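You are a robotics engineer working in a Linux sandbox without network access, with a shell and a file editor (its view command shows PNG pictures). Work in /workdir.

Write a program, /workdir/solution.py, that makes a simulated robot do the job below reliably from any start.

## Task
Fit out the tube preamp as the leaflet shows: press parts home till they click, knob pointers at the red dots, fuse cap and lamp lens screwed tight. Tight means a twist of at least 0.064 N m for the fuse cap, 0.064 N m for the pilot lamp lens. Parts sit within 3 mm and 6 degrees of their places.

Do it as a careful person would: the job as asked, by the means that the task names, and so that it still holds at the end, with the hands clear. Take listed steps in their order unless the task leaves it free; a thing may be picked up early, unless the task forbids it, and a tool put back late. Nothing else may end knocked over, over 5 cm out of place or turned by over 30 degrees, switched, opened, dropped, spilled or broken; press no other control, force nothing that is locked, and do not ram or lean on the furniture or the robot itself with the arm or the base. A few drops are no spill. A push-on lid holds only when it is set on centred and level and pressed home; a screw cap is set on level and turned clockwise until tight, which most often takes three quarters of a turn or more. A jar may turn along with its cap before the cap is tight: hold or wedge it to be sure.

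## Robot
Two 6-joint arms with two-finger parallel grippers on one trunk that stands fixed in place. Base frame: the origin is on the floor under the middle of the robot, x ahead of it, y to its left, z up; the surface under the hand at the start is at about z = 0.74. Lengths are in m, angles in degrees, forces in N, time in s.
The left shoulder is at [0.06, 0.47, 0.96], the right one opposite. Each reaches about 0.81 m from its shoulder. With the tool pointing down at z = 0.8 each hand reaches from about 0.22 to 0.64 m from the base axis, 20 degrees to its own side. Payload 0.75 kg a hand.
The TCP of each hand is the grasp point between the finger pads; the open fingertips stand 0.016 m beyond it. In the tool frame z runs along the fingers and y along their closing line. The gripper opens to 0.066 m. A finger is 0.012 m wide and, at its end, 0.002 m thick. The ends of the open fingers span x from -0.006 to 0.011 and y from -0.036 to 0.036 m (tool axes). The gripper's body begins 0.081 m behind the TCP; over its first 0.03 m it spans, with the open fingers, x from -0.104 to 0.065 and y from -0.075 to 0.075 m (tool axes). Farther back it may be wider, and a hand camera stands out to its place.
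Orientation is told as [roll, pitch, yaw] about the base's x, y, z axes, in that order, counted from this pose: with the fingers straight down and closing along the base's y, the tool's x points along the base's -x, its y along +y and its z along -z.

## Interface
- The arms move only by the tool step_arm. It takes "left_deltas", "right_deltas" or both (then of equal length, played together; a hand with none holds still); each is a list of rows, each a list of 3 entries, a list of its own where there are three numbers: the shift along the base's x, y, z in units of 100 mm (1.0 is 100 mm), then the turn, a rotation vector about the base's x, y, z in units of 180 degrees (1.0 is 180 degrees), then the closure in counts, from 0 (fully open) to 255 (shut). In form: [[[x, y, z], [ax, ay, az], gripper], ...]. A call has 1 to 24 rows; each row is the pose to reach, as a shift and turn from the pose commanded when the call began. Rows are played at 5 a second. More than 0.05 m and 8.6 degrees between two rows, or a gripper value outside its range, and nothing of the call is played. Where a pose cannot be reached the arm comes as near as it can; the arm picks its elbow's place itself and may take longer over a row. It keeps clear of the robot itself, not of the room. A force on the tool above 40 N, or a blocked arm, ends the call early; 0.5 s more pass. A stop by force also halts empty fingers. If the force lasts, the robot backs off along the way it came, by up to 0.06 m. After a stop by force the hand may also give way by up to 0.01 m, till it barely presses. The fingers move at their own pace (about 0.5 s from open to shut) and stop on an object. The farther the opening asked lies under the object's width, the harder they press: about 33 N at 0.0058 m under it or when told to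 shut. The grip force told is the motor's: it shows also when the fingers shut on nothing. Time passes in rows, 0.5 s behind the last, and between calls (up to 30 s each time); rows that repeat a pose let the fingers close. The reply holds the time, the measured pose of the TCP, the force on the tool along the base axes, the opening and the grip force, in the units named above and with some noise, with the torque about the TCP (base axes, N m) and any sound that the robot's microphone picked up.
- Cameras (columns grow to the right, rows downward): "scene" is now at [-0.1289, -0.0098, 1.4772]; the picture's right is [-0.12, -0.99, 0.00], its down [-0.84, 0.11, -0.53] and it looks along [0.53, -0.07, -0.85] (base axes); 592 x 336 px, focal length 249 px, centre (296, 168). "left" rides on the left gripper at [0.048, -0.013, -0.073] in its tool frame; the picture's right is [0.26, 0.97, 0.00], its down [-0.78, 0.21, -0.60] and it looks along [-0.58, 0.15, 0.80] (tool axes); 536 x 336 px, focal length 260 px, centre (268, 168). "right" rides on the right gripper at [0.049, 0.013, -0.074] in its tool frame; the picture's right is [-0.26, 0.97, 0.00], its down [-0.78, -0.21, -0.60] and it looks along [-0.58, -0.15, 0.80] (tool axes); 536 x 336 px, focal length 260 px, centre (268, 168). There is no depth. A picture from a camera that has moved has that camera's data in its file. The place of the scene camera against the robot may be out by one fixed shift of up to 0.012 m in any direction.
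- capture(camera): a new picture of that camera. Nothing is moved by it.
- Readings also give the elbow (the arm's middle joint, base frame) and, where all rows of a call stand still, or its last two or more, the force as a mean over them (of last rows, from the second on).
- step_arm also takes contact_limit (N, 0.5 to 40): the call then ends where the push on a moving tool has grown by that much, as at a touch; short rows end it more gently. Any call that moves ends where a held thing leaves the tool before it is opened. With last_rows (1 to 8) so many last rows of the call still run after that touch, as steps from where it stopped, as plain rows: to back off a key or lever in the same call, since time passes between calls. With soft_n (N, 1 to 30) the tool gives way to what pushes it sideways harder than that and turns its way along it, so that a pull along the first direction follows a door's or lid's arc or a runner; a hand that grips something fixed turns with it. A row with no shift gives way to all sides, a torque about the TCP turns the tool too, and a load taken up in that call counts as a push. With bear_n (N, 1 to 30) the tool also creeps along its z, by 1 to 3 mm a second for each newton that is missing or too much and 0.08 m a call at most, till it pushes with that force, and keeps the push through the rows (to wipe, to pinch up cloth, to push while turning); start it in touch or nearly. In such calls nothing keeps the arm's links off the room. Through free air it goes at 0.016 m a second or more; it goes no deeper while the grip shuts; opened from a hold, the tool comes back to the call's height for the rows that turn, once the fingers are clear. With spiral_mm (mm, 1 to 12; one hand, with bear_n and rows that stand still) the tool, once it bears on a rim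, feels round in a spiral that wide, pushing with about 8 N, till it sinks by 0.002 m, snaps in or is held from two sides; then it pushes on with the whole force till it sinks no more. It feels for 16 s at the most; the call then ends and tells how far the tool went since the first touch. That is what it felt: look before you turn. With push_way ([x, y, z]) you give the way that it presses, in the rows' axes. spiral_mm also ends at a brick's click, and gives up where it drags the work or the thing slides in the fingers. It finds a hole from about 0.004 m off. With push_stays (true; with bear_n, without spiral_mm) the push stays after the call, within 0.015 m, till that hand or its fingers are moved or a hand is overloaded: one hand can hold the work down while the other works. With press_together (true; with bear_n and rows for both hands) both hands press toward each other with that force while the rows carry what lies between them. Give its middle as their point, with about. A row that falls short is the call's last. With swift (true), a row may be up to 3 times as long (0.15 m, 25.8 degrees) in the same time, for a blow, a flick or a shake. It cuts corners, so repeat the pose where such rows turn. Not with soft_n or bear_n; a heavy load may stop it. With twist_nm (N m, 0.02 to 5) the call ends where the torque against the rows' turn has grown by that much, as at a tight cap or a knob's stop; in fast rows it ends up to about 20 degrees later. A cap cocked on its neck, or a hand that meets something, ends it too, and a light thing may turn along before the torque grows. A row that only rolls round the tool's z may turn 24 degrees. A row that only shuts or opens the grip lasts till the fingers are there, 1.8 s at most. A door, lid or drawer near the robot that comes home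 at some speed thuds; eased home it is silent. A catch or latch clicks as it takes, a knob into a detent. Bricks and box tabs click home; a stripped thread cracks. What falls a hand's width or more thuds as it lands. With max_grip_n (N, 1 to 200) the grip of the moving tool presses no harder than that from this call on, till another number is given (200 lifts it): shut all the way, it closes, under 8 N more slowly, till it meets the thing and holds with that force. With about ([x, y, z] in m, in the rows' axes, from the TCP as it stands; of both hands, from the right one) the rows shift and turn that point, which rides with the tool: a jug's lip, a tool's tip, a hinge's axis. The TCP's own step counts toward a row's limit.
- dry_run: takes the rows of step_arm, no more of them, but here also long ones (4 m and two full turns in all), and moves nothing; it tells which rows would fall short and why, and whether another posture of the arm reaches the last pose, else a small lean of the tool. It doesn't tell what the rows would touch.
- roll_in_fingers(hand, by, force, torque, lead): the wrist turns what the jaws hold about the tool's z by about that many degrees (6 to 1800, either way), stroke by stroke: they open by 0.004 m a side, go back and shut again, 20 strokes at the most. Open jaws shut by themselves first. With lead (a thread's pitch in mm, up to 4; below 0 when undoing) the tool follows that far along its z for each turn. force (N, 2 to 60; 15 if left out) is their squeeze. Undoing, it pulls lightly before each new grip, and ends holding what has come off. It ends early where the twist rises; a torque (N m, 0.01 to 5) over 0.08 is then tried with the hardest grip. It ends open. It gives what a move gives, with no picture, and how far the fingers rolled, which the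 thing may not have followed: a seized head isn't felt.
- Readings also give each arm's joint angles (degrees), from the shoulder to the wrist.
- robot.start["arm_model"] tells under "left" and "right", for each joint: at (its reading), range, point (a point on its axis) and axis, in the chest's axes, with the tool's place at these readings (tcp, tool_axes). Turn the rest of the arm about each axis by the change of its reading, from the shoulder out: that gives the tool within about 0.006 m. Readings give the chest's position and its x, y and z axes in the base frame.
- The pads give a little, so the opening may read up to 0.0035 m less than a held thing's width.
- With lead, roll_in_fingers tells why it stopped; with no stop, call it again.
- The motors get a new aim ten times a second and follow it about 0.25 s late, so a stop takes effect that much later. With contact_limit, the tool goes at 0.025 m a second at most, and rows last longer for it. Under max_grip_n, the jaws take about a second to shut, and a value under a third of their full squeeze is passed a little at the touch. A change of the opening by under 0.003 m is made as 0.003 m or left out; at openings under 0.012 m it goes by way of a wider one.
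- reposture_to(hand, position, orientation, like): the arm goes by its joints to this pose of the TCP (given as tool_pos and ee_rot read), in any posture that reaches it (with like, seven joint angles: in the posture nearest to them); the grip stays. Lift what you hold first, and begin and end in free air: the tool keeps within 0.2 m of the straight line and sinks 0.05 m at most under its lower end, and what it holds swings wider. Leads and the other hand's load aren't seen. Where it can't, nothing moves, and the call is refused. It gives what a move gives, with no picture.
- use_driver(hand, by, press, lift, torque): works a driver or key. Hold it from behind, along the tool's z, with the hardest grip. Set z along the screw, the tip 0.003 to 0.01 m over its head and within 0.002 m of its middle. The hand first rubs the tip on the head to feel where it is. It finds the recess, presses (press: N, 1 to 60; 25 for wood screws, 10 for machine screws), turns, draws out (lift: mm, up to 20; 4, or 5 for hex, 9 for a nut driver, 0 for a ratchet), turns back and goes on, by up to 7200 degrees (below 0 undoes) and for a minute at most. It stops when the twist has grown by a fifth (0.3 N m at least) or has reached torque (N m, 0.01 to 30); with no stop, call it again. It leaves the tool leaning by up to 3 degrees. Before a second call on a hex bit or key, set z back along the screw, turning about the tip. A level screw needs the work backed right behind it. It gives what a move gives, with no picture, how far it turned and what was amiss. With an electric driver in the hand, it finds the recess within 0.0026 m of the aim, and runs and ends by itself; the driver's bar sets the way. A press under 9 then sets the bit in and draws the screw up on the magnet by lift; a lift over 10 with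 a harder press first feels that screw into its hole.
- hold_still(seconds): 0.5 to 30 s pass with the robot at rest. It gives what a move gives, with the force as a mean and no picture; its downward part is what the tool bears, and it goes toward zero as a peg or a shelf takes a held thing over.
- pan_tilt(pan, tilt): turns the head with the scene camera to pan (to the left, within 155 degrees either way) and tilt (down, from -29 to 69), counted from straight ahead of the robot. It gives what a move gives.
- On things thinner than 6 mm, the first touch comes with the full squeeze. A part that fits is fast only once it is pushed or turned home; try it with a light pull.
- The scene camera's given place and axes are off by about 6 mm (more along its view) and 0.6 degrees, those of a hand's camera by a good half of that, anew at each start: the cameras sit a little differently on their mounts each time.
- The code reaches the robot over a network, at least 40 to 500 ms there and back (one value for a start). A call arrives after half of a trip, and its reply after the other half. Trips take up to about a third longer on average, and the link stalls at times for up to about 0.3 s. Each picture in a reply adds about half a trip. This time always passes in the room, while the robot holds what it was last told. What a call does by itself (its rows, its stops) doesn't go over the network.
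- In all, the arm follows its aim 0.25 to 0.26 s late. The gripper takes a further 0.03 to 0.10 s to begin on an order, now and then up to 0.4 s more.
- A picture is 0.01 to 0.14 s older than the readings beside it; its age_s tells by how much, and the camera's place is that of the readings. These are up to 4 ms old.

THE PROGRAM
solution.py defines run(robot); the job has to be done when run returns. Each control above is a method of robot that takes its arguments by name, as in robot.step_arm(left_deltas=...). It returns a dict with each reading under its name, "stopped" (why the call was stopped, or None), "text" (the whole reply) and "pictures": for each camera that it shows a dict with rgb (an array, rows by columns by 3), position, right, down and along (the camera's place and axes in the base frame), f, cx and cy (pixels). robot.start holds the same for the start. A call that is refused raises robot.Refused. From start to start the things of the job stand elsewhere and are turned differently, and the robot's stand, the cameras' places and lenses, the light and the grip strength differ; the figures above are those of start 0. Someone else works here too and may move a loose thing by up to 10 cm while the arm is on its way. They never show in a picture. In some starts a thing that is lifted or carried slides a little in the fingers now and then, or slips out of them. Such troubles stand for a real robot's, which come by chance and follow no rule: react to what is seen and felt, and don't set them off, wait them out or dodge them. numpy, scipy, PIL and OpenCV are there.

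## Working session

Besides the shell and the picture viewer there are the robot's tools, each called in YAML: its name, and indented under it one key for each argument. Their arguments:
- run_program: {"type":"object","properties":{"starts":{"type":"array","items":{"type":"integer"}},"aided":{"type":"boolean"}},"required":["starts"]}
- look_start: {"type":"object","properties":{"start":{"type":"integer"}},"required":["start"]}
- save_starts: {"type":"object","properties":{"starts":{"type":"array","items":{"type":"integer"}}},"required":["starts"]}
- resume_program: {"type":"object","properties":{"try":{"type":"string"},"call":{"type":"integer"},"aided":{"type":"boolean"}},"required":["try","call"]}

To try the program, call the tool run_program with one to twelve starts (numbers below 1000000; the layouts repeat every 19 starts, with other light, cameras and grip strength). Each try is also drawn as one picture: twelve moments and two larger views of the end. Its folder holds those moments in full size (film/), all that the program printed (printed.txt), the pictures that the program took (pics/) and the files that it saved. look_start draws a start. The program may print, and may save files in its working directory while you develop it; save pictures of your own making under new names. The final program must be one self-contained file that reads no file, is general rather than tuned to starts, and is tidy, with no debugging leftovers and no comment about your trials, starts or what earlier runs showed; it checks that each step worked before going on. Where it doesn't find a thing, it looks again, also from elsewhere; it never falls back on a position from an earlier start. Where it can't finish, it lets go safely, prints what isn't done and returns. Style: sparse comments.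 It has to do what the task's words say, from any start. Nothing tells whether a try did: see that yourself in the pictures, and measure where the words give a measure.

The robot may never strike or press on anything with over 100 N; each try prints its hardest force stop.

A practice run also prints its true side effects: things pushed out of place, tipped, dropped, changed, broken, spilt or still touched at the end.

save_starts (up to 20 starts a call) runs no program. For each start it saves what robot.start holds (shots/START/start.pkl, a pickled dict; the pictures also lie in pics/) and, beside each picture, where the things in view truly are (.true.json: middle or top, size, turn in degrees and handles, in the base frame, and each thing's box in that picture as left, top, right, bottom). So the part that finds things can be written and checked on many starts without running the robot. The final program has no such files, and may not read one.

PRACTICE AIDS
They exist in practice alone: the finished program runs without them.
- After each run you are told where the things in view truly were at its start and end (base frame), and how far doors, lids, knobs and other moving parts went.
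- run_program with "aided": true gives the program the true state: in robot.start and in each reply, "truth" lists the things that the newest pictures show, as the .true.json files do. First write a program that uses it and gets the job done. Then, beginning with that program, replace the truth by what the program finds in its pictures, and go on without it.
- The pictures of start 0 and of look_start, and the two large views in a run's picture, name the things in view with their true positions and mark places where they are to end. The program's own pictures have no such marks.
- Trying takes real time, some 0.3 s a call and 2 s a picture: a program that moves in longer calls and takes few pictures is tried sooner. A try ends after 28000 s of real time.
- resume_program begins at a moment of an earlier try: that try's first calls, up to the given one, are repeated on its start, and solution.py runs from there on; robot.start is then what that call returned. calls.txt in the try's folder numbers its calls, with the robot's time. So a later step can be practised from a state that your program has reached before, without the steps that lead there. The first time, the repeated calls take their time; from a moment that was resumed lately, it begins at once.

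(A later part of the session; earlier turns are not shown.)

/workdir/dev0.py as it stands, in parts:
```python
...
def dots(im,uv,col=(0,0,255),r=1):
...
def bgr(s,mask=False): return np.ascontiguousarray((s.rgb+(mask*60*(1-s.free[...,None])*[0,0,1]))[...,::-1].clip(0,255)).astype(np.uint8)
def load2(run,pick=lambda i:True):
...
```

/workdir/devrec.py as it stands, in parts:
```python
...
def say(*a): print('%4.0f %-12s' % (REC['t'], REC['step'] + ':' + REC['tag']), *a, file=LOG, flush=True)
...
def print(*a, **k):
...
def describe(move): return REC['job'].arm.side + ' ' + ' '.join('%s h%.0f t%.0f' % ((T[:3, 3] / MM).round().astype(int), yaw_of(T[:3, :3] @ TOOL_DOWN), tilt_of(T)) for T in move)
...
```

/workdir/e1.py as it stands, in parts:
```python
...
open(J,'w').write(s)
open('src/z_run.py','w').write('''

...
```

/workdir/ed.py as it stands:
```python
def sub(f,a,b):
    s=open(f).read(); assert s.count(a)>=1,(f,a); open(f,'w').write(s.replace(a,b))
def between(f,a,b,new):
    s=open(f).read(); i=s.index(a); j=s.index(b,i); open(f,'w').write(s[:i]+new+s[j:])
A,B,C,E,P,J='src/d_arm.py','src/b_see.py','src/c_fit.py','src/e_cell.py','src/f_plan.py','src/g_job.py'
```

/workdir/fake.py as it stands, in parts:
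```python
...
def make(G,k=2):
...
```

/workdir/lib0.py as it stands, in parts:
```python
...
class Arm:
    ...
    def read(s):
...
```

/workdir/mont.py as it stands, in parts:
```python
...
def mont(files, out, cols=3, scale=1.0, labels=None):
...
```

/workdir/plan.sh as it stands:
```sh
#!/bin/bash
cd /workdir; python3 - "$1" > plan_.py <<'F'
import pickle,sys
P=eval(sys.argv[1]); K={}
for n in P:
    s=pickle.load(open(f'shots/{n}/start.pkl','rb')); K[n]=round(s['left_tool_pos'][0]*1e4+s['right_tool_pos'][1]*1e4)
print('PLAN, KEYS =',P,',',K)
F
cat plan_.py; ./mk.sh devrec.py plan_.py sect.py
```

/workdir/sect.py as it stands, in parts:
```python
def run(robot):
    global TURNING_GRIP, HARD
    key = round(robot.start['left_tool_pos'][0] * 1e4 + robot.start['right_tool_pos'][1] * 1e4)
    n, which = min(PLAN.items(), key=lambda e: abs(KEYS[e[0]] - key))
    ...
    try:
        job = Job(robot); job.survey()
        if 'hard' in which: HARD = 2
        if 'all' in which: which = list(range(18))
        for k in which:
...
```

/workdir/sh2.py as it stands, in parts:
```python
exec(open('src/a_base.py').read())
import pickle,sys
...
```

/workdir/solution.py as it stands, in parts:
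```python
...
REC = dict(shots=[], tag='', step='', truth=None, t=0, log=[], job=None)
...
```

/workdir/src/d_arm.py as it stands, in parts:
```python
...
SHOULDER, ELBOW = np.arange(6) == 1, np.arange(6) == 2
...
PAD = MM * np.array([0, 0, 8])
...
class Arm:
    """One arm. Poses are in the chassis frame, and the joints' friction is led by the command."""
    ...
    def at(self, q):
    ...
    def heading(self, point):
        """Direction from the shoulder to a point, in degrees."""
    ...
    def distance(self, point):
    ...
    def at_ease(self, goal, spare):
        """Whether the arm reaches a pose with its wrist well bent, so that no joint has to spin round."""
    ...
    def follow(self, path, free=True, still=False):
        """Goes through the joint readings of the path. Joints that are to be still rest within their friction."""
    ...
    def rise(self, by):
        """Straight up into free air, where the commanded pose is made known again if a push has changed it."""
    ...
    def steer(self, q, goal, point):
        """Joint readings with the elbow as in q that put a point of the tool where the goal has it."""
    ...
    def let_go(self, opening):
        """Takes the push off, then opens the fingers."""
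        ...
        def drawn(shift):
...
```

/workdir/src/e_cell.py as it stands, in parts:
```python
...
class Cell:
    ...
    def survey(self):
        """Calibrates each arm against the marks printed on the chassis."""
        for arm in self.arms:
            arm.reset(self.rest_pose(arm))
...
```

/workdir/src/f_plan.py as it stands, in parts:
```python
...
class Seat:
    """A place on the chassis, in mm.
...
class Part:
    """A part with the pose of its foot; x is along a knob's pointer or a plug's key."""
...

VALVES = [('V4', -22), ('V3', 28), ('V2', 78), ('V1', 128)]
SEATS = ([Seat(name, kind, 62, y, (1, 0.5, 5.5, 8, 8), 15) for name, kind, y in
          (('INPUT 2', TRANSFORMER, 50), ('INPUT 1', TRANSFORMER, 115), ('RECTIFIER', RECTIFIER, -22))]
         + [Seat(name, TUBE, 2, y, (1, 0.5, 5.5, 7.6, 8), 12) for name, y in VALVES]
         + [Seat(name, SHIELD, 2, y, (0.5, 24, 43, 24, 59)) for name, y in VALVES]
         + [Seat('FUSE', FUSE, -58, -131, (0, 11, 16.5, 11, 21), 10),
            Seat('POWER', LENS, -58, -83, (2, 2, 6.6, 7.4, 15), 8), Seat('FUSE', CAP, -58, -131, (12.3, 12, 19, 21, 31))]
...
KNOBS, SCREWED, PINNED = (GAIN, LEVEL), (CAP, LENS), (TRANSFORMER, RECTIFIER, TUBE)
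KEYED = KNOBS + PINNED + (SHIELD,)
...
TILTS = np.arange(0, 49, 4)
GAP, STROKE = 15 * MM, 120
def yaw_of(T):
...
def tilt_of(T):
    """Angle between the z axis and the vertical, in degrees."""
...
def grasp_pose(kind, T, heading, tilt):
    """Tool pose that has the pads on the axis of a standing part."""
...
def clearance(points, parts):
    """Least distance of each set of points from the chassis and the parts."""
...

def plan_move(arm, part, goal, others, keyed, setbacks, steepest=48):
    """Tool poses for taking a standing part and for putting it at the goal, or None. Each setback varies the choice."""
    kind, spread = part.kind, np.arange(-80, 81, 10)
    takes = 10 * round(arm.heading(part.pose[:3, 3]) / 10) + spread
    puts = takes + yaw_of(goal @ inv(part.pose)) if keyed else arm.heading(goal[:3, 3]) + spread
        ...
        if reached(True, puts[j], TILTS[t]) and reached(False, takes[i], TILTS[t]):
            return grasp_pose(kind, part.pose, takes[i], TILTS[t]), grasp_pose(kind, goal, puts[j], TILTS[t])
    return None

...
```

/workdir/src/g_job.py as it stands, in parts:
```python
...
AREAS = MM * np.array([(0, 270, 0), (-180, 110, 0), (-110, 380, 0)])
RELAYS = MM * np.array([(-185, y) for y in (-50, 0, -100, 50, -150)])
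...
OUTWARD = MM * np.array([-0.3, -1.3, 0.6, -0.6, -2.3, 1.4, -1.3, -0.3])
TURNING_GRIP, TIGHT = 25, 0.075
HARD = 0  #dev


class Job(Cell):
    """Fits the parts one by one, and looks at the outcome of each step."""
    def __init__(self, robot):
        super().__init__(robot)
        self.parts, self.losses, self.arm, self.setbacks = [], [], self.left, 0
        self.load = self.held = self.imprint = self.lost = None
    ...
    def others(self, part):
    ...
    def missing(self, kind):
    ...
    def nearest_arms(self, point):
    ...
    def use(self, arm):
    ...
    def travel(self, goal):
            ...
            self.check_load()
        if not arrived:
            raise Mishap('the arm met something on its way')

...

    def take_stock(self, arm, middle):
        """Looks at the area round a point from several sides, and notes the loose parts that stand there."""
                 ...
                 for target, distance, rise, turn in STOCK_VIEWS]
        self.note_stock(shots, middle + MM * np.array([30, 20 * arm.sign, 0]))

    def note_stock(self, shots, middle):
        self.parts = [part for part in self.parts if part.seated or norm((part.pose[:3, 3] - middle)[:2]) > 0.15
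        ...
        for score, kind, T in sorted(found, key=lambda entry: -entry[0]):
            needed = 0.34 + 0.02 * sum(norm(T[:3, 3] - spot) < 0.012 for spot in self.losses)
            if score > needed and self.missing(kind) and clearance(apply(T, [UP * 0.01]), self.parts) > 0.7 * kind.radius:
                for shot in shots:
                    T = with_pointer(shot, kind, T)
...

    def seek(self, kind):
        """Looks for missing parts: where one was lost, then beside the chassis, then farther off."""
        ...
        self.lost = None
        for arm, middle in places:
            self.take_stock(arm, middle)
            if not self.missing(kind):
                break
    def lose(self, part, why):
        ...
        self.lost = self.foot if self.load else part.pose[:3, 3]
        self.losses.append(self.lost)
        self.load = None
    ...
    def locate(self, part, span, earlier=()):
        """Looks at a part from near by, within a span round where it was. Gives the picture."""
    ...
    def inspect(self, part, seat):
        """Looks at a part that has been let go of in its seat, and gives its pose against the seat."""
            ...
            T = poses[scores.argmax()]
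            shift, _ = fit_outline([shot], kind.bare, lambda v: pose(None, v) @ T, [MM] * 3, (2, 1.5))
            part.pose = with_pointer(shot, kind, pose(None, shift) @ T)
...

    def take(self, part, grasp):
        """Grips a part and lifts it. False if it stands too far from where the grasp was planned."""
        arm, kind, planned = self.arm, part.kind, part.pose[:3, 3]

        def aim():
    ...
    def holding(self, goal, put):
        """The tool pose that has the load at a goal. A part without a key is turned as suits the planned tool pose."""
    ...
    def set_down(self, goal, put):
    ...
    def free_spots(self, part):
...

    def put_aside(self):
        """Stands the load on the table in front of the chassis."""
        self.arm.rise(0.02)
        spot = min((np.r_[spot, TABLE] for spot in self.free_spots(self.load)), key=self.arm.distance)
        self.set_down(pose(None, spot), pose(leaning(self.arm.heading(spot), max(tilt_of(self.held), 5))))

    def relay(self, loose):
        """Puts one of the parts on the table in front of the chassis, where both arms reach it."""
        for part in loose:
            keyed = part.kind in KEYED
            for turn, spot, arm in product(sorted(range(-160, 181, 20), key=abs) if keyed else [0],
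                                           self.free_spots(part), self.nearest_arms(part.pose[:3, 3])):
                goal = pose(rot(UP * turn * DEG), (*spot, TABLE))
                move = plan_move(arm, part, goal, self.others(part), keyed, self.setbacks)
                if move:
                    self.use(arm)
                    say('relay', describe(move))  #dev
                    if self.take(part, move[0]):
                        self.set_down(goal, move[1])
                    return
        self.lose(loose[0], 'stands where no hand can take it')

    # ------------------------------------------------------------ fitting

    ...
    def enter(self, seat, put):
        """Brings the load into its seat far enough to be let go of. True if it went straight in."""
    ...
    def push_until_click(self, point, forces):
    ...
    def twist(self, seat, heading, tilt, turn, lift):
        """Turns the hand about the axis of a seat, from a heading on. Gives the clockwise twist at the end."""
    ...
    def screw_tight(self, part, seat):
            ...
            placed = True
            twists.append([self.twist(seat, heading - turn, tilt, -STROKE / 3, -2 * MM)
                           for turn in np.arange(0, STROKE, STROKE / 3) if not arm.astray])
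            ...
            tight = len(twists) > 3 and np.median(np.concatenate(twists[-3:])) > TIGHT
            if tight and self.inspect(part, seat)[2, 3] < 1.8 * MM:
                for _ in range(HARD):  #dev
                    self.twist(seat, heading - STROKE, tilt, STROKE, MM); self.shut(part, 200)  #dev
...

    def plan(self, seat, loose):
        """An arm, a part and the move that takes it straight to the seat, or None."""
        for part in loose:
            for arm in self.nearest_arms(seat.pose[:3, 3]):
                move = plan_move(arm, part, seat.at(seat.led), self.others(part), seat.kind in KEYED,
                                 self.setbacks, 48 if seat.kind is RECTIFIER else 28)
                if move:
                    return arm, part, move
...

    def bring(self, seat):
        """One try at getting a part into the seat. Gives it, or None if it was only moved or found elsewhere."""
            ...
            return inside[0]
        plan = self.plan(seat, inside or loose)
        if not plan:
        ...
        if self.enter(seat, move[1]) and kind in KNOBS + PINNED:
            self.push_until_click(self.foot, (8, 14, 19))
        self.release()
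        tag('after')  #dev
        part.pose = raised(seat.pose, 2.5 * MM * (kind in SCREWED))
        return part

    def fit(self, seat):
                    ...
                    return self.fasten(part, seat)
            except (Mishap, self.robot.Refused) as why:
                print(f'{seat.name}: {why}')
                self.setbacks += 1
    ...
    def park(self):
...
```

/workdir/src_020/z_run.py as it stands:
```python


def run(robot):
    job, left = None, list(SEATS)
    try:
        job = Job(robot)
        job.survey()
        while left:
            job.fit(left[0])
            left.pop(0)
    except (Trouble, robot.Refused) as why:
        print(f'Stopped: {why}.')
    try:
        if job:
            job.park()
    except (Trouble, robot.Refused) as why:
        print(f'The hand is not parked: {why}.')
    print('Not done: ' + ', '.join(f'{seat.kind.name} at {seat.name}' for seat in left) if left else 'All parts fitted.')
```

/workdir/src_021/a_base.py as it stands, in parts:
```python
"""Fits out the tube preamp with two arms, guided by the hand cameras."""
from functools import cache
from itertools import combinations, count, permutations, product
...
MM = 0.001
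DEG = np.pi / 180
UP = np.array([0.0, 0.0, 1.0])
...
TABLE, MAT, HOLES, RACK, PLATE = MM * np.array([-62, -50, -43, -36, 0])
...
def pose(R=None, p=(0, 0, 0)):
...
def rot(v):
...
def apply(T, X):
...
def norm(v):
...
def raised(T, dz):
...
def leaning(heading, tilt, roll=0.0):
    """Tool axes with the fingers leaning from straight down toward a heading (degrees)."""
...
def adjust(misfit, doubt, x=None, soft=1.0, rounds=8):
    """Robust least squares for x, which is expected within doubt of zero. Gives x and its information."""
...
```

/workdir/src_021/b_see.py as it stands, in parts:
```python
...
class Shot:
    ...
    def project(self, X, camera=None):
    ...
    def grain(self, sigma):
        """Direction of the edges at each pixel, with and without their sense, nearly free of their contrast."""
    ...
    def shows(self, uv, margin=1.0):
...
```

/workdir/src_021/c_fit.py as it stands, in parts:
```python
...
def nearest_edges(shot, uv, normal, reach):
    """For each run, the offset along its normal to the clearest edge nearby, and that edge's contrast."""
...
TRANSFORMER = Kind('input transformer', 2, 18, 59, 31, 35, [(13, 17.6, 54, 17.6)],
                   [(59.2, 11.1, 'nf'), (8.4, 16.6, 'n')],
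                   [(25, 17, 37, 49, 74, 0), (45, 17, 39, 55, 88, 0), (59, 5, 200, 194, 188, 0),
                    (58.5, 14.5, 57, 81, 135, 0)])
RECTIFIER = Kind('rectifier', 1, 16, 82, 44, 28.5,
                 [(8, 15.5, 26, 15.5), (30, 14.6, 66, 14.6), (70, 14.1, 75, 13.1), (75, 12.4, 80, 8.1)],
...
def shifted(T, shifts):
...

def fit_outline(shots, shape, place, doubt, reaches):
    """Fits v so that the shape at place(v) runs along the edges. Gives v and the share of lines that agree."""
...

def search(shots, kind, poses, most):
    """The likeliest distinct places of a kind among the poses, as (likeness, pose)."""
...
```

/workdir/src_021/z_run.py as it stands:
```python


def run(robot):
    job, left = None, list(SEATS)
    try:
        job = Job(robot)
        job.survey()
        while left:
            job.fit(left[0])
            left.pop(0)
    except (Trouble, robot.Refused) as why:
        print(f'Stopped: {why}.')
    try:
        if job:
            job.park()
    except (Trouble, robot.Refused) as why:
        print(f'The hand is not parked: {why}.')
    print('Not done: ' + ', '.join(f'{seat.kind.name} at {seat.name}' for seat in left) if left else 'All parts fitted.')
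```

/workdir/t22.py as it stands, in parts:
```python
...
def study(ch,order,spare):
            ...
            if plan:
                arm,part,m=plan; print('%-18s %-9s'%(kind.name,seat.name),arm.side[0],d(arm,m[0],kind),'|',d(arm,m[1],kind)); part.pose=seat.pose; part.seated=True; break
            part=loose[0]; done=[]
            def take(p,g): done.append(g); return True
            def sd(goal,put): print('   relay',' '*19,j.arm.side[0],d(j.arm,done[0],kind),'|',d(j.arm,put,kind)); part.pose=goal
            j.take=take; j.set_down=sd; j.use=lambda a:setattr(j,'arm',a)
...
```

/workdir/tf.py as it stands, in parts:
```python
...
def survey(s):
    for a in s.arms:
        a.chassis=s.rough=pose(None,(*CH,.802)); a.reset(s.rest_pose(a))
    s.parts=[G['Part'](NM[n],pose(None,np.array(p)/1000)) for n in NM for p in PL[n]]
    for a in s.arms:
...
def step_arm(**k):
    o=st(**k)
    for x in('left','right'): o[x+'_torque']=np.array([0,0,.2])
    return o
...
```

```bash
cd /workdir && python3 - <<'F'
from ed import *
between(P,"def plan_move(","    kind, spread",'''def plan_move(arm, part, goal, others, setbacks, steepest=48):
    """The best way to take a standing part and put it at the goal, or None. Each setback varies the choice."""
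''')
sub(P,"    kind, spread = part.kind, np.arange(-80, 81, 10)\n","    kind, keyed, spread = part.kind, part.kind in KEYED, np.arange(-80, 81, 10)\n")
sub(P,"            return grasp_pose(kind, part.pose, takes[i], TILTS[t]), grasp_pose(kind, goal, puts[j], TILTS[t])\n",
"            return Move(merit[t, i, j], arm, part, grasp_pose(kind, part.pose, takes[i], TILTS[t]),\n                        goal, grasp_pose(kind, goal, puts[j], TILTS[t]))\n")
sub(P,"VALVES = [","Move = namedtuple('Move', 'merit arm part grasp goal put')\nVALVES = [")
sub('src/a_base.py',"from functools import cache","from collections import namedtuple\nfrom functools import cache")
between(J,"    def put_aside(self)","    # ------------------------------------------------------------ fitting",'''    def put_aside(self):
        """Stands the load on the table in front of the chassis."""
        arm = self.arm
        arm.rise(0.02)
        goals = [(pose(None, (*spot, TABLE)), pose(leaning(arm.heading(spot) + aside, max(tilt_of(self.held), 5))))
                 for aside in (0, -25, 25, -50, 50) for spot in self.free_spots(self.load)]
        self.set_down(*max(goals, key=lambda goal: arm.at_ease(self.holding(*goal), 12)))

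    def relay(self, loose):
        """Puts one of the parts on the table in front of the chassis, where both arms reach it."""
        for part, turn, arm in product(loose, sorted(range(-160, 181, 20), key=abs), self.arms):
            moves = [plan_move(arm, part, pose(rot(UP * turn * DEG), (*spot, TABLE)), self.others(part), self.setbacks)
                     for spot in self.free_spots(part) if arm.distance(part.pose[:3, 3]) < 0.85]
            if any(moves):
                move = max(filter(None, moves), key=lambda move: move.merit - 20 * abs(move.goal[1, 3] - RELAYS[0, 1]))
                if self.take(move):
                    self.set_down(move.goal, move.put)
                return
        self.lose(loose[0], 'stands where no hand can take it')

''')
sub(J,'''    def take(self, part, grasp):
        """Grips a part and lifts it. False if it stands too far from where the grasp was planned."""
        arm, kind, planned = self.arm, part.kind, part.pose[:3, 3]
''','''    def take(self, move):
        """Grips a part and lifts it. False if it stands too far from where the grasp was planned."""
        arm, part, grasp = move.arm, move.part, move.grasp
        kind, planned = part.kind, part.pose[:3, 3]
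        self.use(arm)
        say('move' if move.goal[2, 3] > RACK else 'relay', describe((grasp, move.put)))  #dev
''')
between(J,"    def plan(self, seat, loose)","    def bring(",'''    def plan(self, seat, loose):
        """A move that takes one of the parts straight to the seat, or None."""
        moves = (plan_move(arm, part, seat.at(seat.led), self.others(part), self.setbacks, 48 if seat.kind is RECTIFIER else 28)
                 for part in loose for arm in self.nearest_arms(seat.pose[:3, 3]))
        return next(filter(None, moves), None)

''')
between(J,"        plan = self.plan(seat, inside or loose)","            self.push_until_click(self.foot",'''        move = self.plan(seat, inside or loose)
        if not move:
            return self.relay(inside or loose)
        if not self.take(move):
            return None
        move.arm.heard = ''
        if self.enter(seat, move.put) and kind in KNOBS + PINNED:
''')
sub(J,'''        part.pose = raised(seat.pose, 2.5 * MM * (kind in SCREWED))
        return part
''','''        move.part.pose = raised(seat.pose, 2.5 * MM * (kind in SCREWED))
        return move.part
''')
# tightness
sub(J,"TURNING_GRIP, TIGHT = 25, 0.075","TURNING_GRIP, TIGHT = 25, 0.11     # the twist asked for, and what friction may add to its reading")
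between(J,"            twists.append([self.twist(","            if tight and",'''            twists.append(np.mean([self.twist(seat, heading - turn, tilt, -STROKE / 3, -2 * MM) * (not arm.astray)
                                   for turn in np.arange(0, STROKE, STROKE / 3) if not arm.astray]))
            say('stroke %.0f' % (100 * twists[-1]), 'F', arm.force, 'w %.1f' % (arm.width / MM))  #dev
            arm.let_go(kind.width + GAP)
            tight = len(twists) > 3 and sum(twist > TIGHT for twist in twists[-3:]) >= 2
''')
between(J,"                for _ in range(HARD)","                return\n","")
sub(J,"HARD = 0  #dev\n","")
sub(J,"needed = 0.34 + 0.02 * sum(","needed = 0.34 + 0.03 * sum(")
sub(J,'''        if not arrived:
''','''        if not arrived or norm((arm.tool - goal)[:3, 3]) > 0.025:
            arm.astray = True
''')
sub(J,"    def seek(self, kind):",'''    def look_around(self):
        self.survey()
        for arm in reversed(self.arms):
            self.take_stock(arm, AREAS[0] * [1, arm.sign, 1])

    def seek(self, kind):''')
sub('src/z_run.py',"job.survey()","job.look_around()")
sub('sect.py',"job.survey()","job.look_around()")
sub('sect.py',"        if 'hard' in which: HARD = 2\n","")
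sub('sect.py',"    global TURNING_GRIP, HARD\n","")
s=open('t22.py').read()
s=s.replace("arm,part,m=plan;","arm,part,m=plan.arm,plan.part,(plan.grasp,plan.put);").replace("def take(p,g): done.append(g); return True","def take(m): done.append(m.grasp); j.arm=m.arm; return True").replace("d(j.arm,put,kind)); part.pose=goal","d(j.arm,put,kind),goal[1,3]); part.pose=goal")
open('t22.py','w').write(s)
F
time python3 t22.py "[(.539,.056,2),(.545,.07,0),(.515,.029,0),(.505,.02,3)]" "list(range(18))" | grep -E "^\(|relay|shield|knob|!!"
```

```text
(0.539, 0.056, 2)
   relay                     r h  40 t12 e 37 w 69 r   4 c 16 | h  40 t12 e 75 w 48 r  -5 c 43 -0.05
tube shield        V4        l h -50 t20 e 85 w 35 r  -7 c 42 | h -50 t20 e 40 w 65 r   2 c  9
   relay                     r h  50 t24 e 46 w 53 r  13 c 12 | h  50 t24 e 89 w 28 r  -6 c 42 -0.05
tube shield        V3        l h -50 t12 e 75 w 48 r  -3 c 40 | h -50 t12 e 43 w 73 r   2 c  9
   relay                     r h  20 t28 e 37 w 50 r   0 c 13 | h  20 t28 e 87 w 35 r -33 c 64 -0.05
tube shield        V2        l h -50 t 4 e 64 w 62 r  -1 c 36 | h -50 t 4 e 44 w 80 r   1 c  9
   relay                     r h  40 t40 e 43 w 36 r  21 c 16 | h  40 t40 e 74 w 25 r -43 c 52 0.05
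tube shield        V1        l h -40 t 0 e 89 w 54 r   0 c 36 | h -40 t 0 e 53 w 80 r  -0 c  9
   relay                     r h  50 t 4 e 72 w 57 r   1 c 11 | h  50 t 4 e 65 w 59 r  -0 c 24 -0.05
gain knob          GAIN 1    l h -40 t 0 e 58 w 67 r   0 c 23 | h -40 t 0 e 77 w 64 r  -0 c 13
   relay                     r h  50 t 0 e 78 w 58 r  -0 c 18 | h  50 t 0 e 59 w 66 r   0 c 23 -0.05
level knob         LEVEL 1   l h -50 t 4 e 65 w 59 r  -1 c 24 | h -50 t 4 e 71 w 63 r   1 c  9
gain knob          GAIN 2    r h  50 t28 e 80 w 30 r  22 c 11 | h  50 t28 e 38 w 53 r  -0 c 12
level knob         LEVEL 2   r h  50 t20 e 80 w 39 r  15 c 57 | h  50 t20 e 46 w 58 r   1 c 11
(0.545, 0.07, 0)
   relay                     r h  40 t12 e 37 w 69 r   4 c 16 | h  40 t12 e 68 w 52 r  -5 c 43 -0.05
tube shield        V4        l h -50 t20 e 89 w 32 r  -5 c 42 | h -50 t20 e 43 w 64 r   4 c  9
   relay                     r h  50 t24 e 44 w 53 r  12 c 12 | h  50 t24 e 83 w 31 r  -8 c 42 -0.05
tube shield        V3        l h -40 t12 e 80 w 46 r  -5 c 43 | h -40 t12 e 45 w 71 r   1 c  9
   relay                     r h  30 t28 e 36 w 51 r   5 c 19 | h  30 t28 e 83 w 33 r -29 c 51 -0.05
tube shield        V2        l h -50 t 4 e 70 w 59 r  -1 c 36 | h -50 t 4 e 45 w 80 r   1 c  9
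   relay                     r h  40 t40 e 42 w 36 r  18 c 16 | h  40 t40 e 81 w 22 r -49 c 52 0.0
tube shield        V1        l h -40 t 0 e 80 w 58 r   0 c 36 | h -40 t 0 e 52 w 81 r  -0 c  9
   relay                     r h  50 t 4 e 70 w 58 r   1 c 11 | h  50 t 4 e 56 w 64 r  -1 c 24 -0.05
gain knob          GAIN 1    l h -40 t 0 e 65 w 63 r   0 c 23 | h -40 t 0 e 77 w 64 r  -0 c 13
   relay                     r h  40 t 0 e 77 w 59 r  -0 c 23 | h  40 t 0 e 48 w 72 r   0 c 23 -0.05
level knob         LEVEL 1   l h -50 t 4 e 71 w 56 r  -1 c 24 | h -50 t 4 e 72 w 63 r   1 c  9
   relay                     r h  50 t 4 e 43 w 72 r   1 c  9 | h  50 t 4 e 56 w 64 r  -1 c 24 -0.05
gain knob          GAIN 2    l h -40 t 4 e 70 w 57 r  -1 c 25 | h -40 t 4 e 57 w 70 r  -0 c 11
level knob         LEVEL 2   r h  50 t24 e 84 w 33 r  19 c 61 | h  50 t24 e 45 w 54 r  -0 c  9
(0.515, 0.029, 0)
tube shield        V4        r h  40 t24 e 77 w 37 r  14 c 22 | h  40 t24 e 42 w 60 r  -3 c  9
   relay                     r h  60 t12 e 46 w 66 r   7 c 10 | h  60 t12 e 86 w 42 r   0 c 37 -0.05
tube shield        V3        l h -60 t12 e 74 w 49 r  -0 c 37 | h -60 t12 e 42 w 74 r   4 c  9
   relay                     r h  40 t16 e 36 w 66 r   6 c 18 | h  40 t16 e 89 w 38 r  -9 c 46 -0.05
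tube shield        V2        l h -60 t 4 e 62 w 63 r  -0 c 34 | h -60 t 4 e 44 w 80 r   2 c  9
   relay                     r h  50 t28 e 44 w 51 r  17 c 16 | h  50 t28 e101 w 18 r -17 c 45 -0.05
tube shield        V1        l h -60 t 0 e 56 w 70 r  -0 c 32 | h -60 t 0 e 54 w 80 r  -0 c  9
   relay                     r h  40 t 4 e 86 w 50 r   0 c 10 | h  40 t 4 e 76 w 54 r  -2 c 25 -0.05
gain knob          GAIN 1    l h -40 t 0 e 56 w 68 r   0 c 23 | h -40 t 0 e 78 w 64 r  -0 c 13
   relay                     r h  40 t 0 e 92 w 51 r  -0 c 23 | h  40 t 0 e 72 w 60 r   0 c 23 -0.05
level knob         LEVEL 1   l h -50 t 4 e 63 w 60 r  -1 c 24 | h -50 t 4 e 71 w 63 r   1 c  9
gain knob          GAIN 2    r h  50 t20 e 86 w 35 r  13 c 13 | h  50 t20 e 43 w 60 r  -1 c 12
level knob         LEVEL 2   r h  50 t 8 e 82 w 49 r   5 c 40 | h  50 t 8 e 40 w 74 r  -0 c 13
(0.505, 0.02, 3)
tube shield        V4        r h  40 t20 e 71 w 44 r  11 c 21 | h  40 t20 e 41 w 65 r  -1 c  9
   relay                     r h  60 t12 e 46 w 66 r   8 c 10 | h  60 t12 e 92 w 40 r   2 c 37 -0.05
tube shield        V3        l h -50 t12 e 68 w 52 r  -4 c 40 | h -50 t12 e 45 w 72 r   1 c  9
   relay                     r h  20 t16 e 36 w 64 r   1 c 10 | h  20 t16 e 93 w 39 r -16 c 50 -0.05
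tube shield        V2        l h -60 t 4 e 56 w 66 r  -0 c 34 | h -60 t 4 e 48 w 79 r   1 c  9
   relay                     r h  50 t28 e 42 w 53 r  18 c 16 | h  50 t28 e 95 w 20 r -14 c 45 0.0
tube shield        V1        l h -60 t 0 e 70 w 63 r   0 c 32 | h -60 t 0 e 58 w 78 r  -0 c  9
   relay                     r h  50 t 4 e 88 w 49 r   2 c 11 | h  50 t 4 e 83 w 50 r  -1 c 24 -0.05
gain knob          GAIN 1    l h -40 t 0 e 49 w 71 r   0 c 23 | h -40 t 0 e 79 w 64 r   0 c 13
level knob         LEVEL 1   r h  50 t28 e115 w 19 r  51 c 27 | h  50 t28 e 42 w 51 r  -2 c 12
gain knob          GAIN 2    r h  30 t16 e 84 w 38 r   1 c 10 | h  30 t16 e 42 w 66 r  -6 c 12
level knob         LEVEL 2   r h  50 t 4 e 77 w 55 r   2 c 34 | h  50 t 4 e 40 w 78 r   0 c 12
real	3m22.669s
user	3m16.333s
sys	0m5.782s
```

```bash
cd /workdir && python3 - <<'F'
from ed import *
between(J,"        for part, turn, arm in product(","            if any(moves)",'''        for part, turn, rank in product(loose, sorted(range(-160, 181, 20), key=abs), range(2)):
            arm = self.nearest_arms(part.pose[:3, 3])[rank]
            moves = [plan_move(arm, part, pose(rot(UP * turn * DEG), (*spot, TABLE)), self.others(part), self.setbacks)
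                     for spot in self.free_spots(part)]
''')
between(J,"            twists.append(np.mean(","            say('stroke",'''            twists.append(sum(self.twist(seat, heading - turn, tilt, -STROKE / 3, -2 * MM)
                              for turn in np.arange(0, STROKE, STROKE / 3) if not arm.astray) / 3 * (not arm.astray))
''')
sub(J,"for arm in reversed(self.arms):","for arm in self.arms:")
s=open('tf.py').read()
s=s.replace("    for a in s.arms:\n        for area in G['AREAS']: s.take_stock(a,area*[1,a.sign,1])\n","").replace("np.array([0,0,.2])","np.array([0,0,.2])")
open('tf.py','w').write(s)
F
./plan.sh "{2:[0]}" && time python3 tf.py "(.539,.052)"; grep -c DONE /tmp/tf/log.txt; grep -E "PRINT|Trace|Error" /tmp/tf/log.txt | head -20; grep -E " move | relay " /tmp/tf/log.txt | cut -c1-120
```

```text
PLAN, KEYS = {2: [0]} , {2: 4059}
1698 solution.py
end at 715 s
714.6999999999989 295
gap 0.12400171999571777
18
  36 trans INPUT2: move left [ 87 306  -4] h-20 t20 [59 51 39] h-20 t20
  55 trans INPUT1: move left [ 88 231  -4] h-30 t20 [ 60 116  39] h-30 t20
  74 recti RECTIF: move left [148 270   7] h-20 t40 [ 57 -20  51] h-20 t40
  97 tube V4:     move left [-43 301  -8] h-20 t20 [ -1 -21  35] h-20 t20
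 119 tube V3:     move left [-41 236  -8] h-40 t12 [ 1 29 35] h-40 t12
 139 tube V2:     move left [ 19 301  -8] h-40 t8 [ 1 79 35] h-40 t8
 159 tube V1:     move left [ 20 235  -8] h-50 t0 [  2 128  36] h-50 t0
 181 shiel V4:    relay right [  87 -276   -6] h40 t8 [-186  -51  -18] h40 t8
 207 shiel V4:    move left [-188  -49  -19] h-50 t24 [  0 -20  67] h-50 t24
 240 shiel V3:    relay right [  87 -217   -6] h60 t20 [-186  -52  -18] h60 t20
 266 shiel V3:    move left [-187  -50  -18] h-40 t12 [ 1 29 68] h-40 t12
 297 shiel V2:    relay right [ 147 -277   -7] h30 t24 [-188  -52  -19] h30 t24
 325 shiel V2:    move left [-186  -51  -18] h-50 t4 [ 2 78 68] h-50 t4
 358 shiel V1:    relay right [ 146 -218   -8] h40 t36 [-189  -53  -20] h40 t36
 386 shiel V1:    move left [-186  -51  -18] h-50 t0 [  2 128  68] h-50 t0
 419 fuse FUSE:   move right [ -50 -335  -17] h20 t0 [ -58 -131   44] h43 t0
 435 lens POWER:  move right [  87 -335  -31] h20 t8 [-59 -84  21] h46 t8
 508 cap FUSE:    move right [  15 -335  -27] h20 t0 [ -58 -131   35] h43 t0
 581 knob GAIN1:  relay right [ -50 -215  -27] h40 t4 [-185  -50  -39] h40 t4
 606 knob GAIN1:  move left [-186  -51  -39] h-40 t0 [-62 128  27] h-40 t0
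 626 knob LEVEL1: relay right [ -50 -275  -27] h40 t0 [-185  -50  -39] h40 t0
 649 knob LEVEL1: move left [-186  -51  -39] h-50 t4 [-62  78  27] h-50 t4
 669 knob GAIN2:  move right [  13 -218  -28] h50 t28 [-64  17  26] h50 t28
 690 knob LEVEL2: move right [  14 -277  -27] h50 t16 [-63 -32  27] h50 t16
real	1m4.577s
user	1m4.100s
sys	0m0.170s
```

```bash
cd /workdir && cat > final.sh <<'F'
#!/bin/bash
cd /workdir; cat src/[a-z]_*.py | grep -v '#dev$' > solution.py; python3 -c "import ast;ast.parse(open('solution.py').read())"; wc -l solution.py
grep -nE "\b(say|tag|step|describe|truth_of)\(|REC\b|truth|#dev" solution.py
F
chmod +x final.sh; ./final.sh; awk 'length>120{print FILENAME":"FNR": "$0}' solution.py; python3 -m pyflakes solution.py 2>&1 | head; grep -n "^\s*#\|  # " solution.py | grep -v -- "-----"
```

```text
1616 solution.py
solution.py:184:             self.blurs['grain', sigma] = cv2.GaussianBlur(np.float32(np.dstack([grain.real, grain.imag])), (0, 0), sigma)
solution.py:837:         return self.follow([self.steer(self.q, raised(over, height), point) if height > early else target + height * lift
solution.py:1030:             Seat('POWER', LENS, -58, -83, (2, 2, 6.6, 7.4, 15), 8), Seat('FUSE', CAP, -58, -131, (12.3, 12, 19, 21, 31))]
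solution.py:1246:             if score > needed and self.missing(kind) and clearance(apply(T, [UP * 0.01]), self.parts) > 0.7 * kind.radius:
solution.py:1279:             shift, share = fit_outline([*earlier, shot], kind.shape, lambda v: pose(None, v) @ T, [2 * MM] * 3, (6, 4, 3, 2))
solution.py:1471:             if abs(yaw_of(part.pose)) < 2 or norm(apply(self.tool, PAD) - apply(part.pose, UP * part.kind.grip)) > 6 * MM:
solution.py:1543:         moves = (plan_move(arm, part, seat.at(seat.led), self.others(part), self.setbacks, 48 if seat.kind is RECTIFIER else 28)
solution.py:1616:     print('Not done: ' + ', '.join(f'{seat.kind.name} at {seat.name}' for seat in left) if left else 'All parts fitted.')
python3.13: No module named pyflakes
14:# Heights that a part can stand at, from the top of the chassis: table, mat, the rack's holes, the rack, that top.
204:# The chassis frame has its origin in the middle of the top plate, x away from the robot.
205:# Printed marks as x, y and half sizes: four red dots, the dial ticks, then the words.
620:PLAY = np.radians([0.14, 0.8, 0.34, 0.08, 0.13, 0.10])     # half the friction band of each joint
621:SAG = np.radians([0, -1.2, -0.32, 0, -0.14, 0])            # the middle of that band
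624:# Three cross-sections of a finger from its pad's middle line, a little on the large side.
630:# Gripper body, camera and motor as boxes in the tool frame.
941:# Views of the printed marks: fingertip place in mm, then heading, tilt and roll in degrees.
1035:# The chassis, a little low so that fingertips may come near its top, and its mains transformer.
1129:# Views of loose parts: the point looked at, from the middle of their area, and its distance in mm, then rise and turn.
1134:# Aims of the tries at a seat, away from the shoulder: this is where sight and arm are least sure.
1136:TURNING_GRIP, TIGHT = 25, 0.11     # the twist asked for, and what friction may add to its reading
```

```bash
cd /workdir && python3 - <<'F'
import re,glob,collections,numpy as np
for what in ('locate','inspect'):
    D=collections.defaultdict(list)
    for d in sorted(glob.glob('runs/021_*')):
        for l in open(d+'/log.txt'):
            m=re.search(r'\d+ (\w+) (\w+):(\w*) +'+what+r' ([\d.]+)',l)
            if m and not (d.endswith('22') and int(l.split()[0])>650): D[m[1]+(m[2][:4] if m[1]=='knob' else '')+':'+m[3]].append(float(m[4]))
    print(what)
    for k,v in D.items(): v.sort(); print('  %-16s n%3d med %.2f'%(k,len(v),np.median(v)),v[:9])
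F
grep -h "load " runs/021_*/log.txt | grep -v "shut" | python3 -c "
import sys,re,collections,numpy as np
D=collections.defaultdict(list)
for l in sys.stdin:
    m=re.search(r'\d+ (\w+) .*err \[(.*?)\]',l)
    if m: D[m[1]].append([float(x) for x in m[2].split()])
np.set_printoptions(precision=1,suppress=True)
for k,v in D.items(): v=np.array(v); print(k,len(v),v.mean(0),v.std(0),abs(v).max(0))"
```

```text
locate
  trans:pre        n 24 med 1.51 [1.34, 1.39, 1.4, 1.44, 1.45, 1.46, 1.49, 1.49, 1.5]
  trans:at         n 27 med 1.44 [1.36, 1.36, 1.37, 1.39, 1.4, 1.4, 1.4, 1.41, 1.42]
  recti:pre        n 12 med 1.19 [1.1, 1.14, 1.15, 1.15, 1.17, 1.18, 1.21, 1.24, 1.24]
  recti:at         n 22 med 1.23 [1.03, 1.13, 1.13, 1.13, 1.15, 1.16, 1.19, 1.19, 1.2]
  tube:pre         n 48 med 1.22 [1.1, 1.11, 1.13, 1.14, 1.14, 1.15, 1.16, 1.16, 1.18]
  tube:at          n 71 med 1.26 [0.96, 1.02, 1.03, 1.06, 1.07, 1.08, 1.1, 1.1, 1.11]
  shiel:pre        n103 med 1.14 [0.04, 0.04, 0.04, 0.11, 0.17, 0.17, 0.19, 0.31, 0.85]
  shiel:at         n113 med 1.16 [0.82, 0.94, 0.94, 0.96, 0.99, 0.99, 1.0, 1.0, 1.01]
  fuse:pre         n 11 med 1.35 [1.23, 1.29, 1.33, 1.33, 1.34, 1.35, 1.35, 1.37, 1.37]
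  fuse:at          n 11 med 1.34 [1.24, 1.31, 1.33, 1.34, 1.34, 1.34, 1.34, 1.35, 1.35]
  lens:pre         n 13 med 1.12 [0.02, 0.03, 0.99, 1.0, 1.04, 1.1, 1.12, 1.16, 1.18]
  lens:at          n 15 med 1.17 [0.92, 0.99, 1.0, 1.11, 1.12, 1.14, 1.16, 1.17, 1.21]
  cap:pre          n 11 med 1.34 [1.16, 1.3, 1.32, 1.32, 1.33, 1.34, 1.37, 1.37, 1.38]
  cap:at           n 16 med 1.42 [1.28, 1.33, 1.35, 1.38, 1.38, 1.4, 1.41, 1.41, 1.42]
  knobGAIN:pre     n 38 med 1.17 [0.02, 0.94, 1.01, 1.04, 1.06, 1.07, 1.08, 1.09, 1.1]
  knobGAIN:at      n 40 med 1.24 [1.0, 1.0, 1.04, 1.09, 1.09, 1.11, 1.12, 1.13, 1.14]
  knobLEVE:pre     n 33 med 1.32 [1.17, 1.19, 1.21, 1.25, 1.26, 1.27, 1.27, 1.27, 1.28]
  knobLEVE:at      n 38 med 1.32 [1.05, 1.18, 1.19, 1.19, 1.2, 1.21, 1.23, 1.24, 1.27]
inspect
  trans:after      n 24 med 0.67 [0.65, 0.66, 0.66, 0.66, 0.66, 0.66, 0.66, 0.66, 0.66]
  recti:after      n 13 med 0.47 [0.41, 0.43, 0.43, 0.44, 0.45, 0.46, 0.47, 0.47, 0.47]
  tube:after       n 48 med 0.46 [0.37, 0.39, 0.4, 0.41, 0.41, 0.42, 0.43, 0.43, 0.43]
  shiel:after      n 94 med 0.55 [0.4, 0.41, 0.43, 0.44, 0.45, 0.45, 0.46, 0.47, 0.47]
  fuse:after       n 11 med 0.48 [0.43, 0.47, 0.48, 0.48, 0.48, 0.48, 0.49, 0.5, 0.52]
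  lens:screw       n 11 med 0.53 [0.42, 0.44, 0.48, 0.5, 0.53, 0.53, 0.53, 0.55, 0.55]
  cap:screw        n 11 med 0.57 [0.49, 0.55, 0.56, 0.56, 0.57, 0.57, 0.57, 0.58, 0.58]
  knobGAIN:after   n 34 med 0.61 [0.49, 0.53, 0.53, 0.53, 0.54, 0.57, 0.57, 0.59, 0.59]
  knobLEVE:after   n 28 med 0.57 [0.51, 0.53, 0.53, 0.53, 0.54, 0.55, 0.55, 0.55, 0.56]
  knobGAIN:point   n  1 med 0.56 [0.56]
trans 52 [-0.3  0.2  0. ] [0.6 0.5 0.5] [1.7 1.3 1. ]
recti 33 [-1.1  0.6  0.8] [1.  0.5 0.9] [2.6 1.7 2.4]
tube 107 [ 0.  -0.2  0.1] [0.5 0.4 0.8] [1.3 1.4 1.8]
shiel 141 [-0.2 -0.3  0.1] [0.8 0.9 0.7] [3.5 5.8 1.9]
fuse 29 [ 0.4  0.1 -0.2] [0.8 0.5 0.8] [2.2 1.  2. ]
knob 138 [-0.4 -0.3  0.2] [0.7 0.6 0.7] [2.9 1.9 2.5]
cap 3 [ 0.3 -0.4  1.3] [0.5 0.5 0.3] [0.8 1.  1.7]
```

```bash
cd /workdir && python3 - <<'F'
from ed import *
sub(B,"""            self.blurs['grain', sigma] = cv2.GaussianBlur(np.float32(np.dstack([grain.real, grain.imag])), (0, 0), sigma)
""","""            grain = np.float32(np.dstack([grain.real, grain.imag]))
            self.blurs['grain', sigma] = cv2.GaussianBlur(grain, (0, 0), sigma)
""")
sub(A,"""        return self.follow([self.steer(self.q, raised(over, height), point) if height > early else target + height * lift
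                            for height in heights], free, ELBOW)
""","""        path = [self.steer(self.q, raised(over, height), point) if height > early else target + height * lift
                for height in heights]
        return self.follow(path, free, ELBOW)
""")
sub(P,"""            Seat('POWER', LENS, -58, -83, (2, 2, 6.6, 7.4, 15), 8), Seat('FUSE', CAP, -58, -131, (12.3, 12, 19, 21, 31))]
""","""            Seat('POWER', LENS, -58, -83, (2, 2, 6.6, 7.4, 15), 8),
            Seat('FUSE', CAP, -58, -131, (12.3, 12, 19, 21, 31))]
""")
between(J,"            needed = 0.34","                for shot in shots:",'''            needed = (0.27 if kind is hard_to_see else 0.34) + 0.03 * sum(norm(T[:3, 3] - self.losses) < 0.012)
            vacant = clearance(apply(T, [UP * 0.01]), self.parts) > 0.7 * kind.radius
            if score > needed and vacant and self.missing(kind):
''')
sub(J,"self.parts, self.losses, self.arm, self.setbacks = [], [], self.left, 0","self.parts, self.losses, self.arm, self.setbacks = [], np.zeros((0, 3)), self.left, 0")
sub(J,"self.losses.append(self.lost)","self.losses = np.r_[self.losses, [self.lost]]")
sub(J,"def take_stock(self, arm, middle):","def take_stock(self, arm, middle, hard_to_see=None):")
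sub(J,"self.note_stock(shots, middle + MM * np.array([30, 20 * arm.sign, 0]))","self.note_stock(shots, middle + MM * np.array([30, 20 * arm.sign, 0]), hard_to_see)")
sub(J,"def note_stock(self, shots, middle):","def note_stock(self, shots, middle, hard_to_see):")
sub(J,'''        for arm, middle in places:
            self.take_stock(arm, middle)
''','''        for hard_to_see, (arm, middle) in product((None, kind), places):
            self.take_stock(arm, middle, hard_to_see)
''')
sub(J,"""            shift, share = fit_outline([*earlier, shot], kind.shape, lambda v: pose(None, v) @ T, [2 * MM] * 3, (6, 4, 3, 2))
""","""            shift, share = fit_outline([*earlier, shot], kind.shape, T, 2 * MM, (6, 4, 3, 2))
""")
sub(J,"fit_outline([shot], kind.bare, lambda v: pose(None, v) @ T, [MM] * 3, (2, 1.5))","fit_outline([shot], kind.bare, T, MM, (2, 1.5))")
between(C,"def fit_outline(","def search(",'''def fit_outline(shots, shape, T, doubt, reaches):
    """The shift from the pose T that lays the shape along the edges, and the share of its lines that agree."""
    shift, share = np.zeros(3), 0.0
    for reach in reaches:
        seen = []
        for shot in shots:
            own, uv, normal = (a[0] for a in shape.drawn(shot, shifted(T, [shift])))
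            offset, contrast = nearest_edges(shot, uv, normal, reach)
            pixel = norm(T[:3, 3] + shift - shot.camera[:3, 3]) / shot.focal
            shown = shot.shows(uv).all(1)
            seen.append((shot, apply(T, own[shown]), (uv + offset[:, None, None] * normal)[shown], normal[shown],
                         (contrast / (contrast + 15))[shown], np.hypot(0.35, 0.25 * MM / pixel)))

        def errors(v):
            return np.concatenate([((shot.project(X + v) - uv) * normal).sum(2).mean(1) / scatter
                                   for shot, X, uv, normal, _, scatter in seen])

        weight = np.concatenate([entry[4] for entry in seen])
        shift, _ = adjust(lambda v: errors(v) * weight, [doubt] * 3, shift, rounds=3)
        share = ((np.abs(errors(shift)) < 1.5) & (weight > 0.3)).sum() / (len(weight) + 3)
    return shift, share


''')
sub(J,"""            if abs(yaw_of(part.pose)) < 2 or norm(apply(self.tool, PAD) - apply(part.pose, UP * part.kind.grip)) > 6 * MM:
""","""            between_pads = norm(apply(self.tool, PAD) - apply(part.pose, UP * part.kind.grip)) < 6 * MM
            if abs(yaw_of(part.pose)) < 2 or not between_pads:
""")
sub(J,"""        moves = (plan_move(arm, part, seat.at(seat.led), self.others(part), self.setbacks, 48 if seat.kind is RECTIFIER else 28)
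""","""        steepest = 48 if seat.kind is RECTIFIER else 28
        moves = (plan_move(arm, part, seat.at(seat.led), self.others(part), self.setbacks, steepest)
""")
sub(J,"except (Mishap, self.robot.Refused) as why:\n                print(f'{seat.name}","except (Mishap, ValueError, self.robot.Refused) as why:\n                print(f'{seat.name}")
open('src/z_run.py','w').write('''

def run(robot):
    job, left = None, list(SEATS)
    try:
        job = Job(robot)
        job.look_around()
        while left:
            job.fit(left[0])
            left.pop(0)
    except Exception as why:
        print(f'Stopped: {why}.')
    try:
        if job:
            job.park()
    except Exception as why:
        print(f'The hand is not parked: {why}.')
    undone = ', '.join(f'{seat.kind.name} at {seat.name}' for seat in left)
    print(f'Not done: {undone}.' if left else 'All parts are fitted.')
''')
F
sed -n '/def park/,$p' src/g_job.py; cat > t34.py <<'F'
# offline check of note_stock / locate / inspect after the edits, on recorded pictures
from dev0 import *
import dev0,fake,time
dev0.say=lambda *a:print('  ',*a); dev0.truth_of=lambda *a:''; dev0.tag=lambda t:0
S=load2('021_start42',lambda i:i['tag']=='stock' or i['step'].startswith('trans'))
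r=fake.make(globals(),2); j=Job.__new__(Job); j.arms=j.left,j.right=[Arm(r,s,S[0].chassis) for s in('left','right')]
j.parts=[]; j.losses=np.zeros((0,3)); j.load=None; j.bias=np.eye(4)
t=time.time(); j.note_stock(S[:4],AREAS[0]+[.03,.02,0],None); print(time.time()-t)
j.note_stock(S[:4],AREAS[0]+[.03,.02,0],SHIELD)
p=[p for p in j.parts if p.kind is TRANSFORMER]
for s in S[4:]:
    j.look=lambda:s
    if s.tag=='pre':
        for q in p:
            try: j.locate(q,21*MM)
            except Mishap as w: print(w,j.losses)
        break
for s in S:
    j.look=lambda:s
    if s.tag=='after': j.inspect(Part(TRANSFORMER,np.eye(4)),SEATS[0]); break
F
python3 t34.py; ./lg.sh 021_start42 | grep -m8 -E "found|locate|inspect" ; ./lg.sh 021_start42 | grep -m1 inspect
```

```text
    def park(self):
        if self.load:
            self.free_hand()
        self.arm.opening = max(self.arm.opening, 0.03)
        self.travel(self.rest_pose(self.arm))
   found 0.76 input transformer [ 89. 305. -43.]
   found 0.64 input transformer [ 89. 230. -43.]
   found 0.55 small tube [ 20. 235. -43.]
   found 0.55 rectifier [152. 269. -43.]
   found 0.55 small tube [ 20. 300. -43.]
   found 0.49 small tube [-40. 300. -43.]
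   found 0.45 small tube [-40. 235. -43.]
   found 0.41 tube shield [-36. 183. -50.]
8.429188013076782
   found 0.27 tube shield [-117.  125.  -62.]
   locate 1.50 [0.91 0.5  0.77] yaw 0 
   locate 1.27 [1.1  0.45 0.64] yaw 0 
   inspect 0.68 [0.47 0.1  0.43] yaw 0.0 
 77 trans INPUT2:stock found 0.74 input transformer [89.0 305.0 -43.0]
 77 trans INPUT2:stock found 0.65 input transformer [89.0 230 -43.0]
 77 trans INPUT2:stock found 0.55 small tube [19.0 300 -43.0]
 77 trans INPUT2:stock found 0.54 small tube [20 235.0 -43.0]
 77 trans INPUT2:stock found 0.54 rectifier [151.0 268.0 -43.0]
 77 trans INPUT2:stock found 0.49 small tube [-41.0 300 -43.0]
 77 trans INPUT2:stock found 0.45 small tube [-40 235.0 -43.0]
 77 trans INPUT2:stock found 0.40 tube shield [-36.0 183.0 -50]
 112 trans INPUT2:after inspect 0.69 [-0.3 -0.4 0.7] yaw 0 | err [0 -0.2 0.2] yaw 2 tilt 0
```

```bash
cd /workdir && cat > t35.py <<'F'
from dev0 import *
S=load2('021_start42',lambda i:i['tag']=='stock')[:4]; ims=[]
for s in S:
    im=bgr(s); dots(im,SHIELD.shape.drawn(s,pose(None,MM*np.array([-36,183,-50]))[None])[1],r=.6); ims.append(im[::-1,::-1].copy())
mont(ims,'v/a.png',2,scale=1.2)
F
python3 t35.py
```

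```text
(no output)
```

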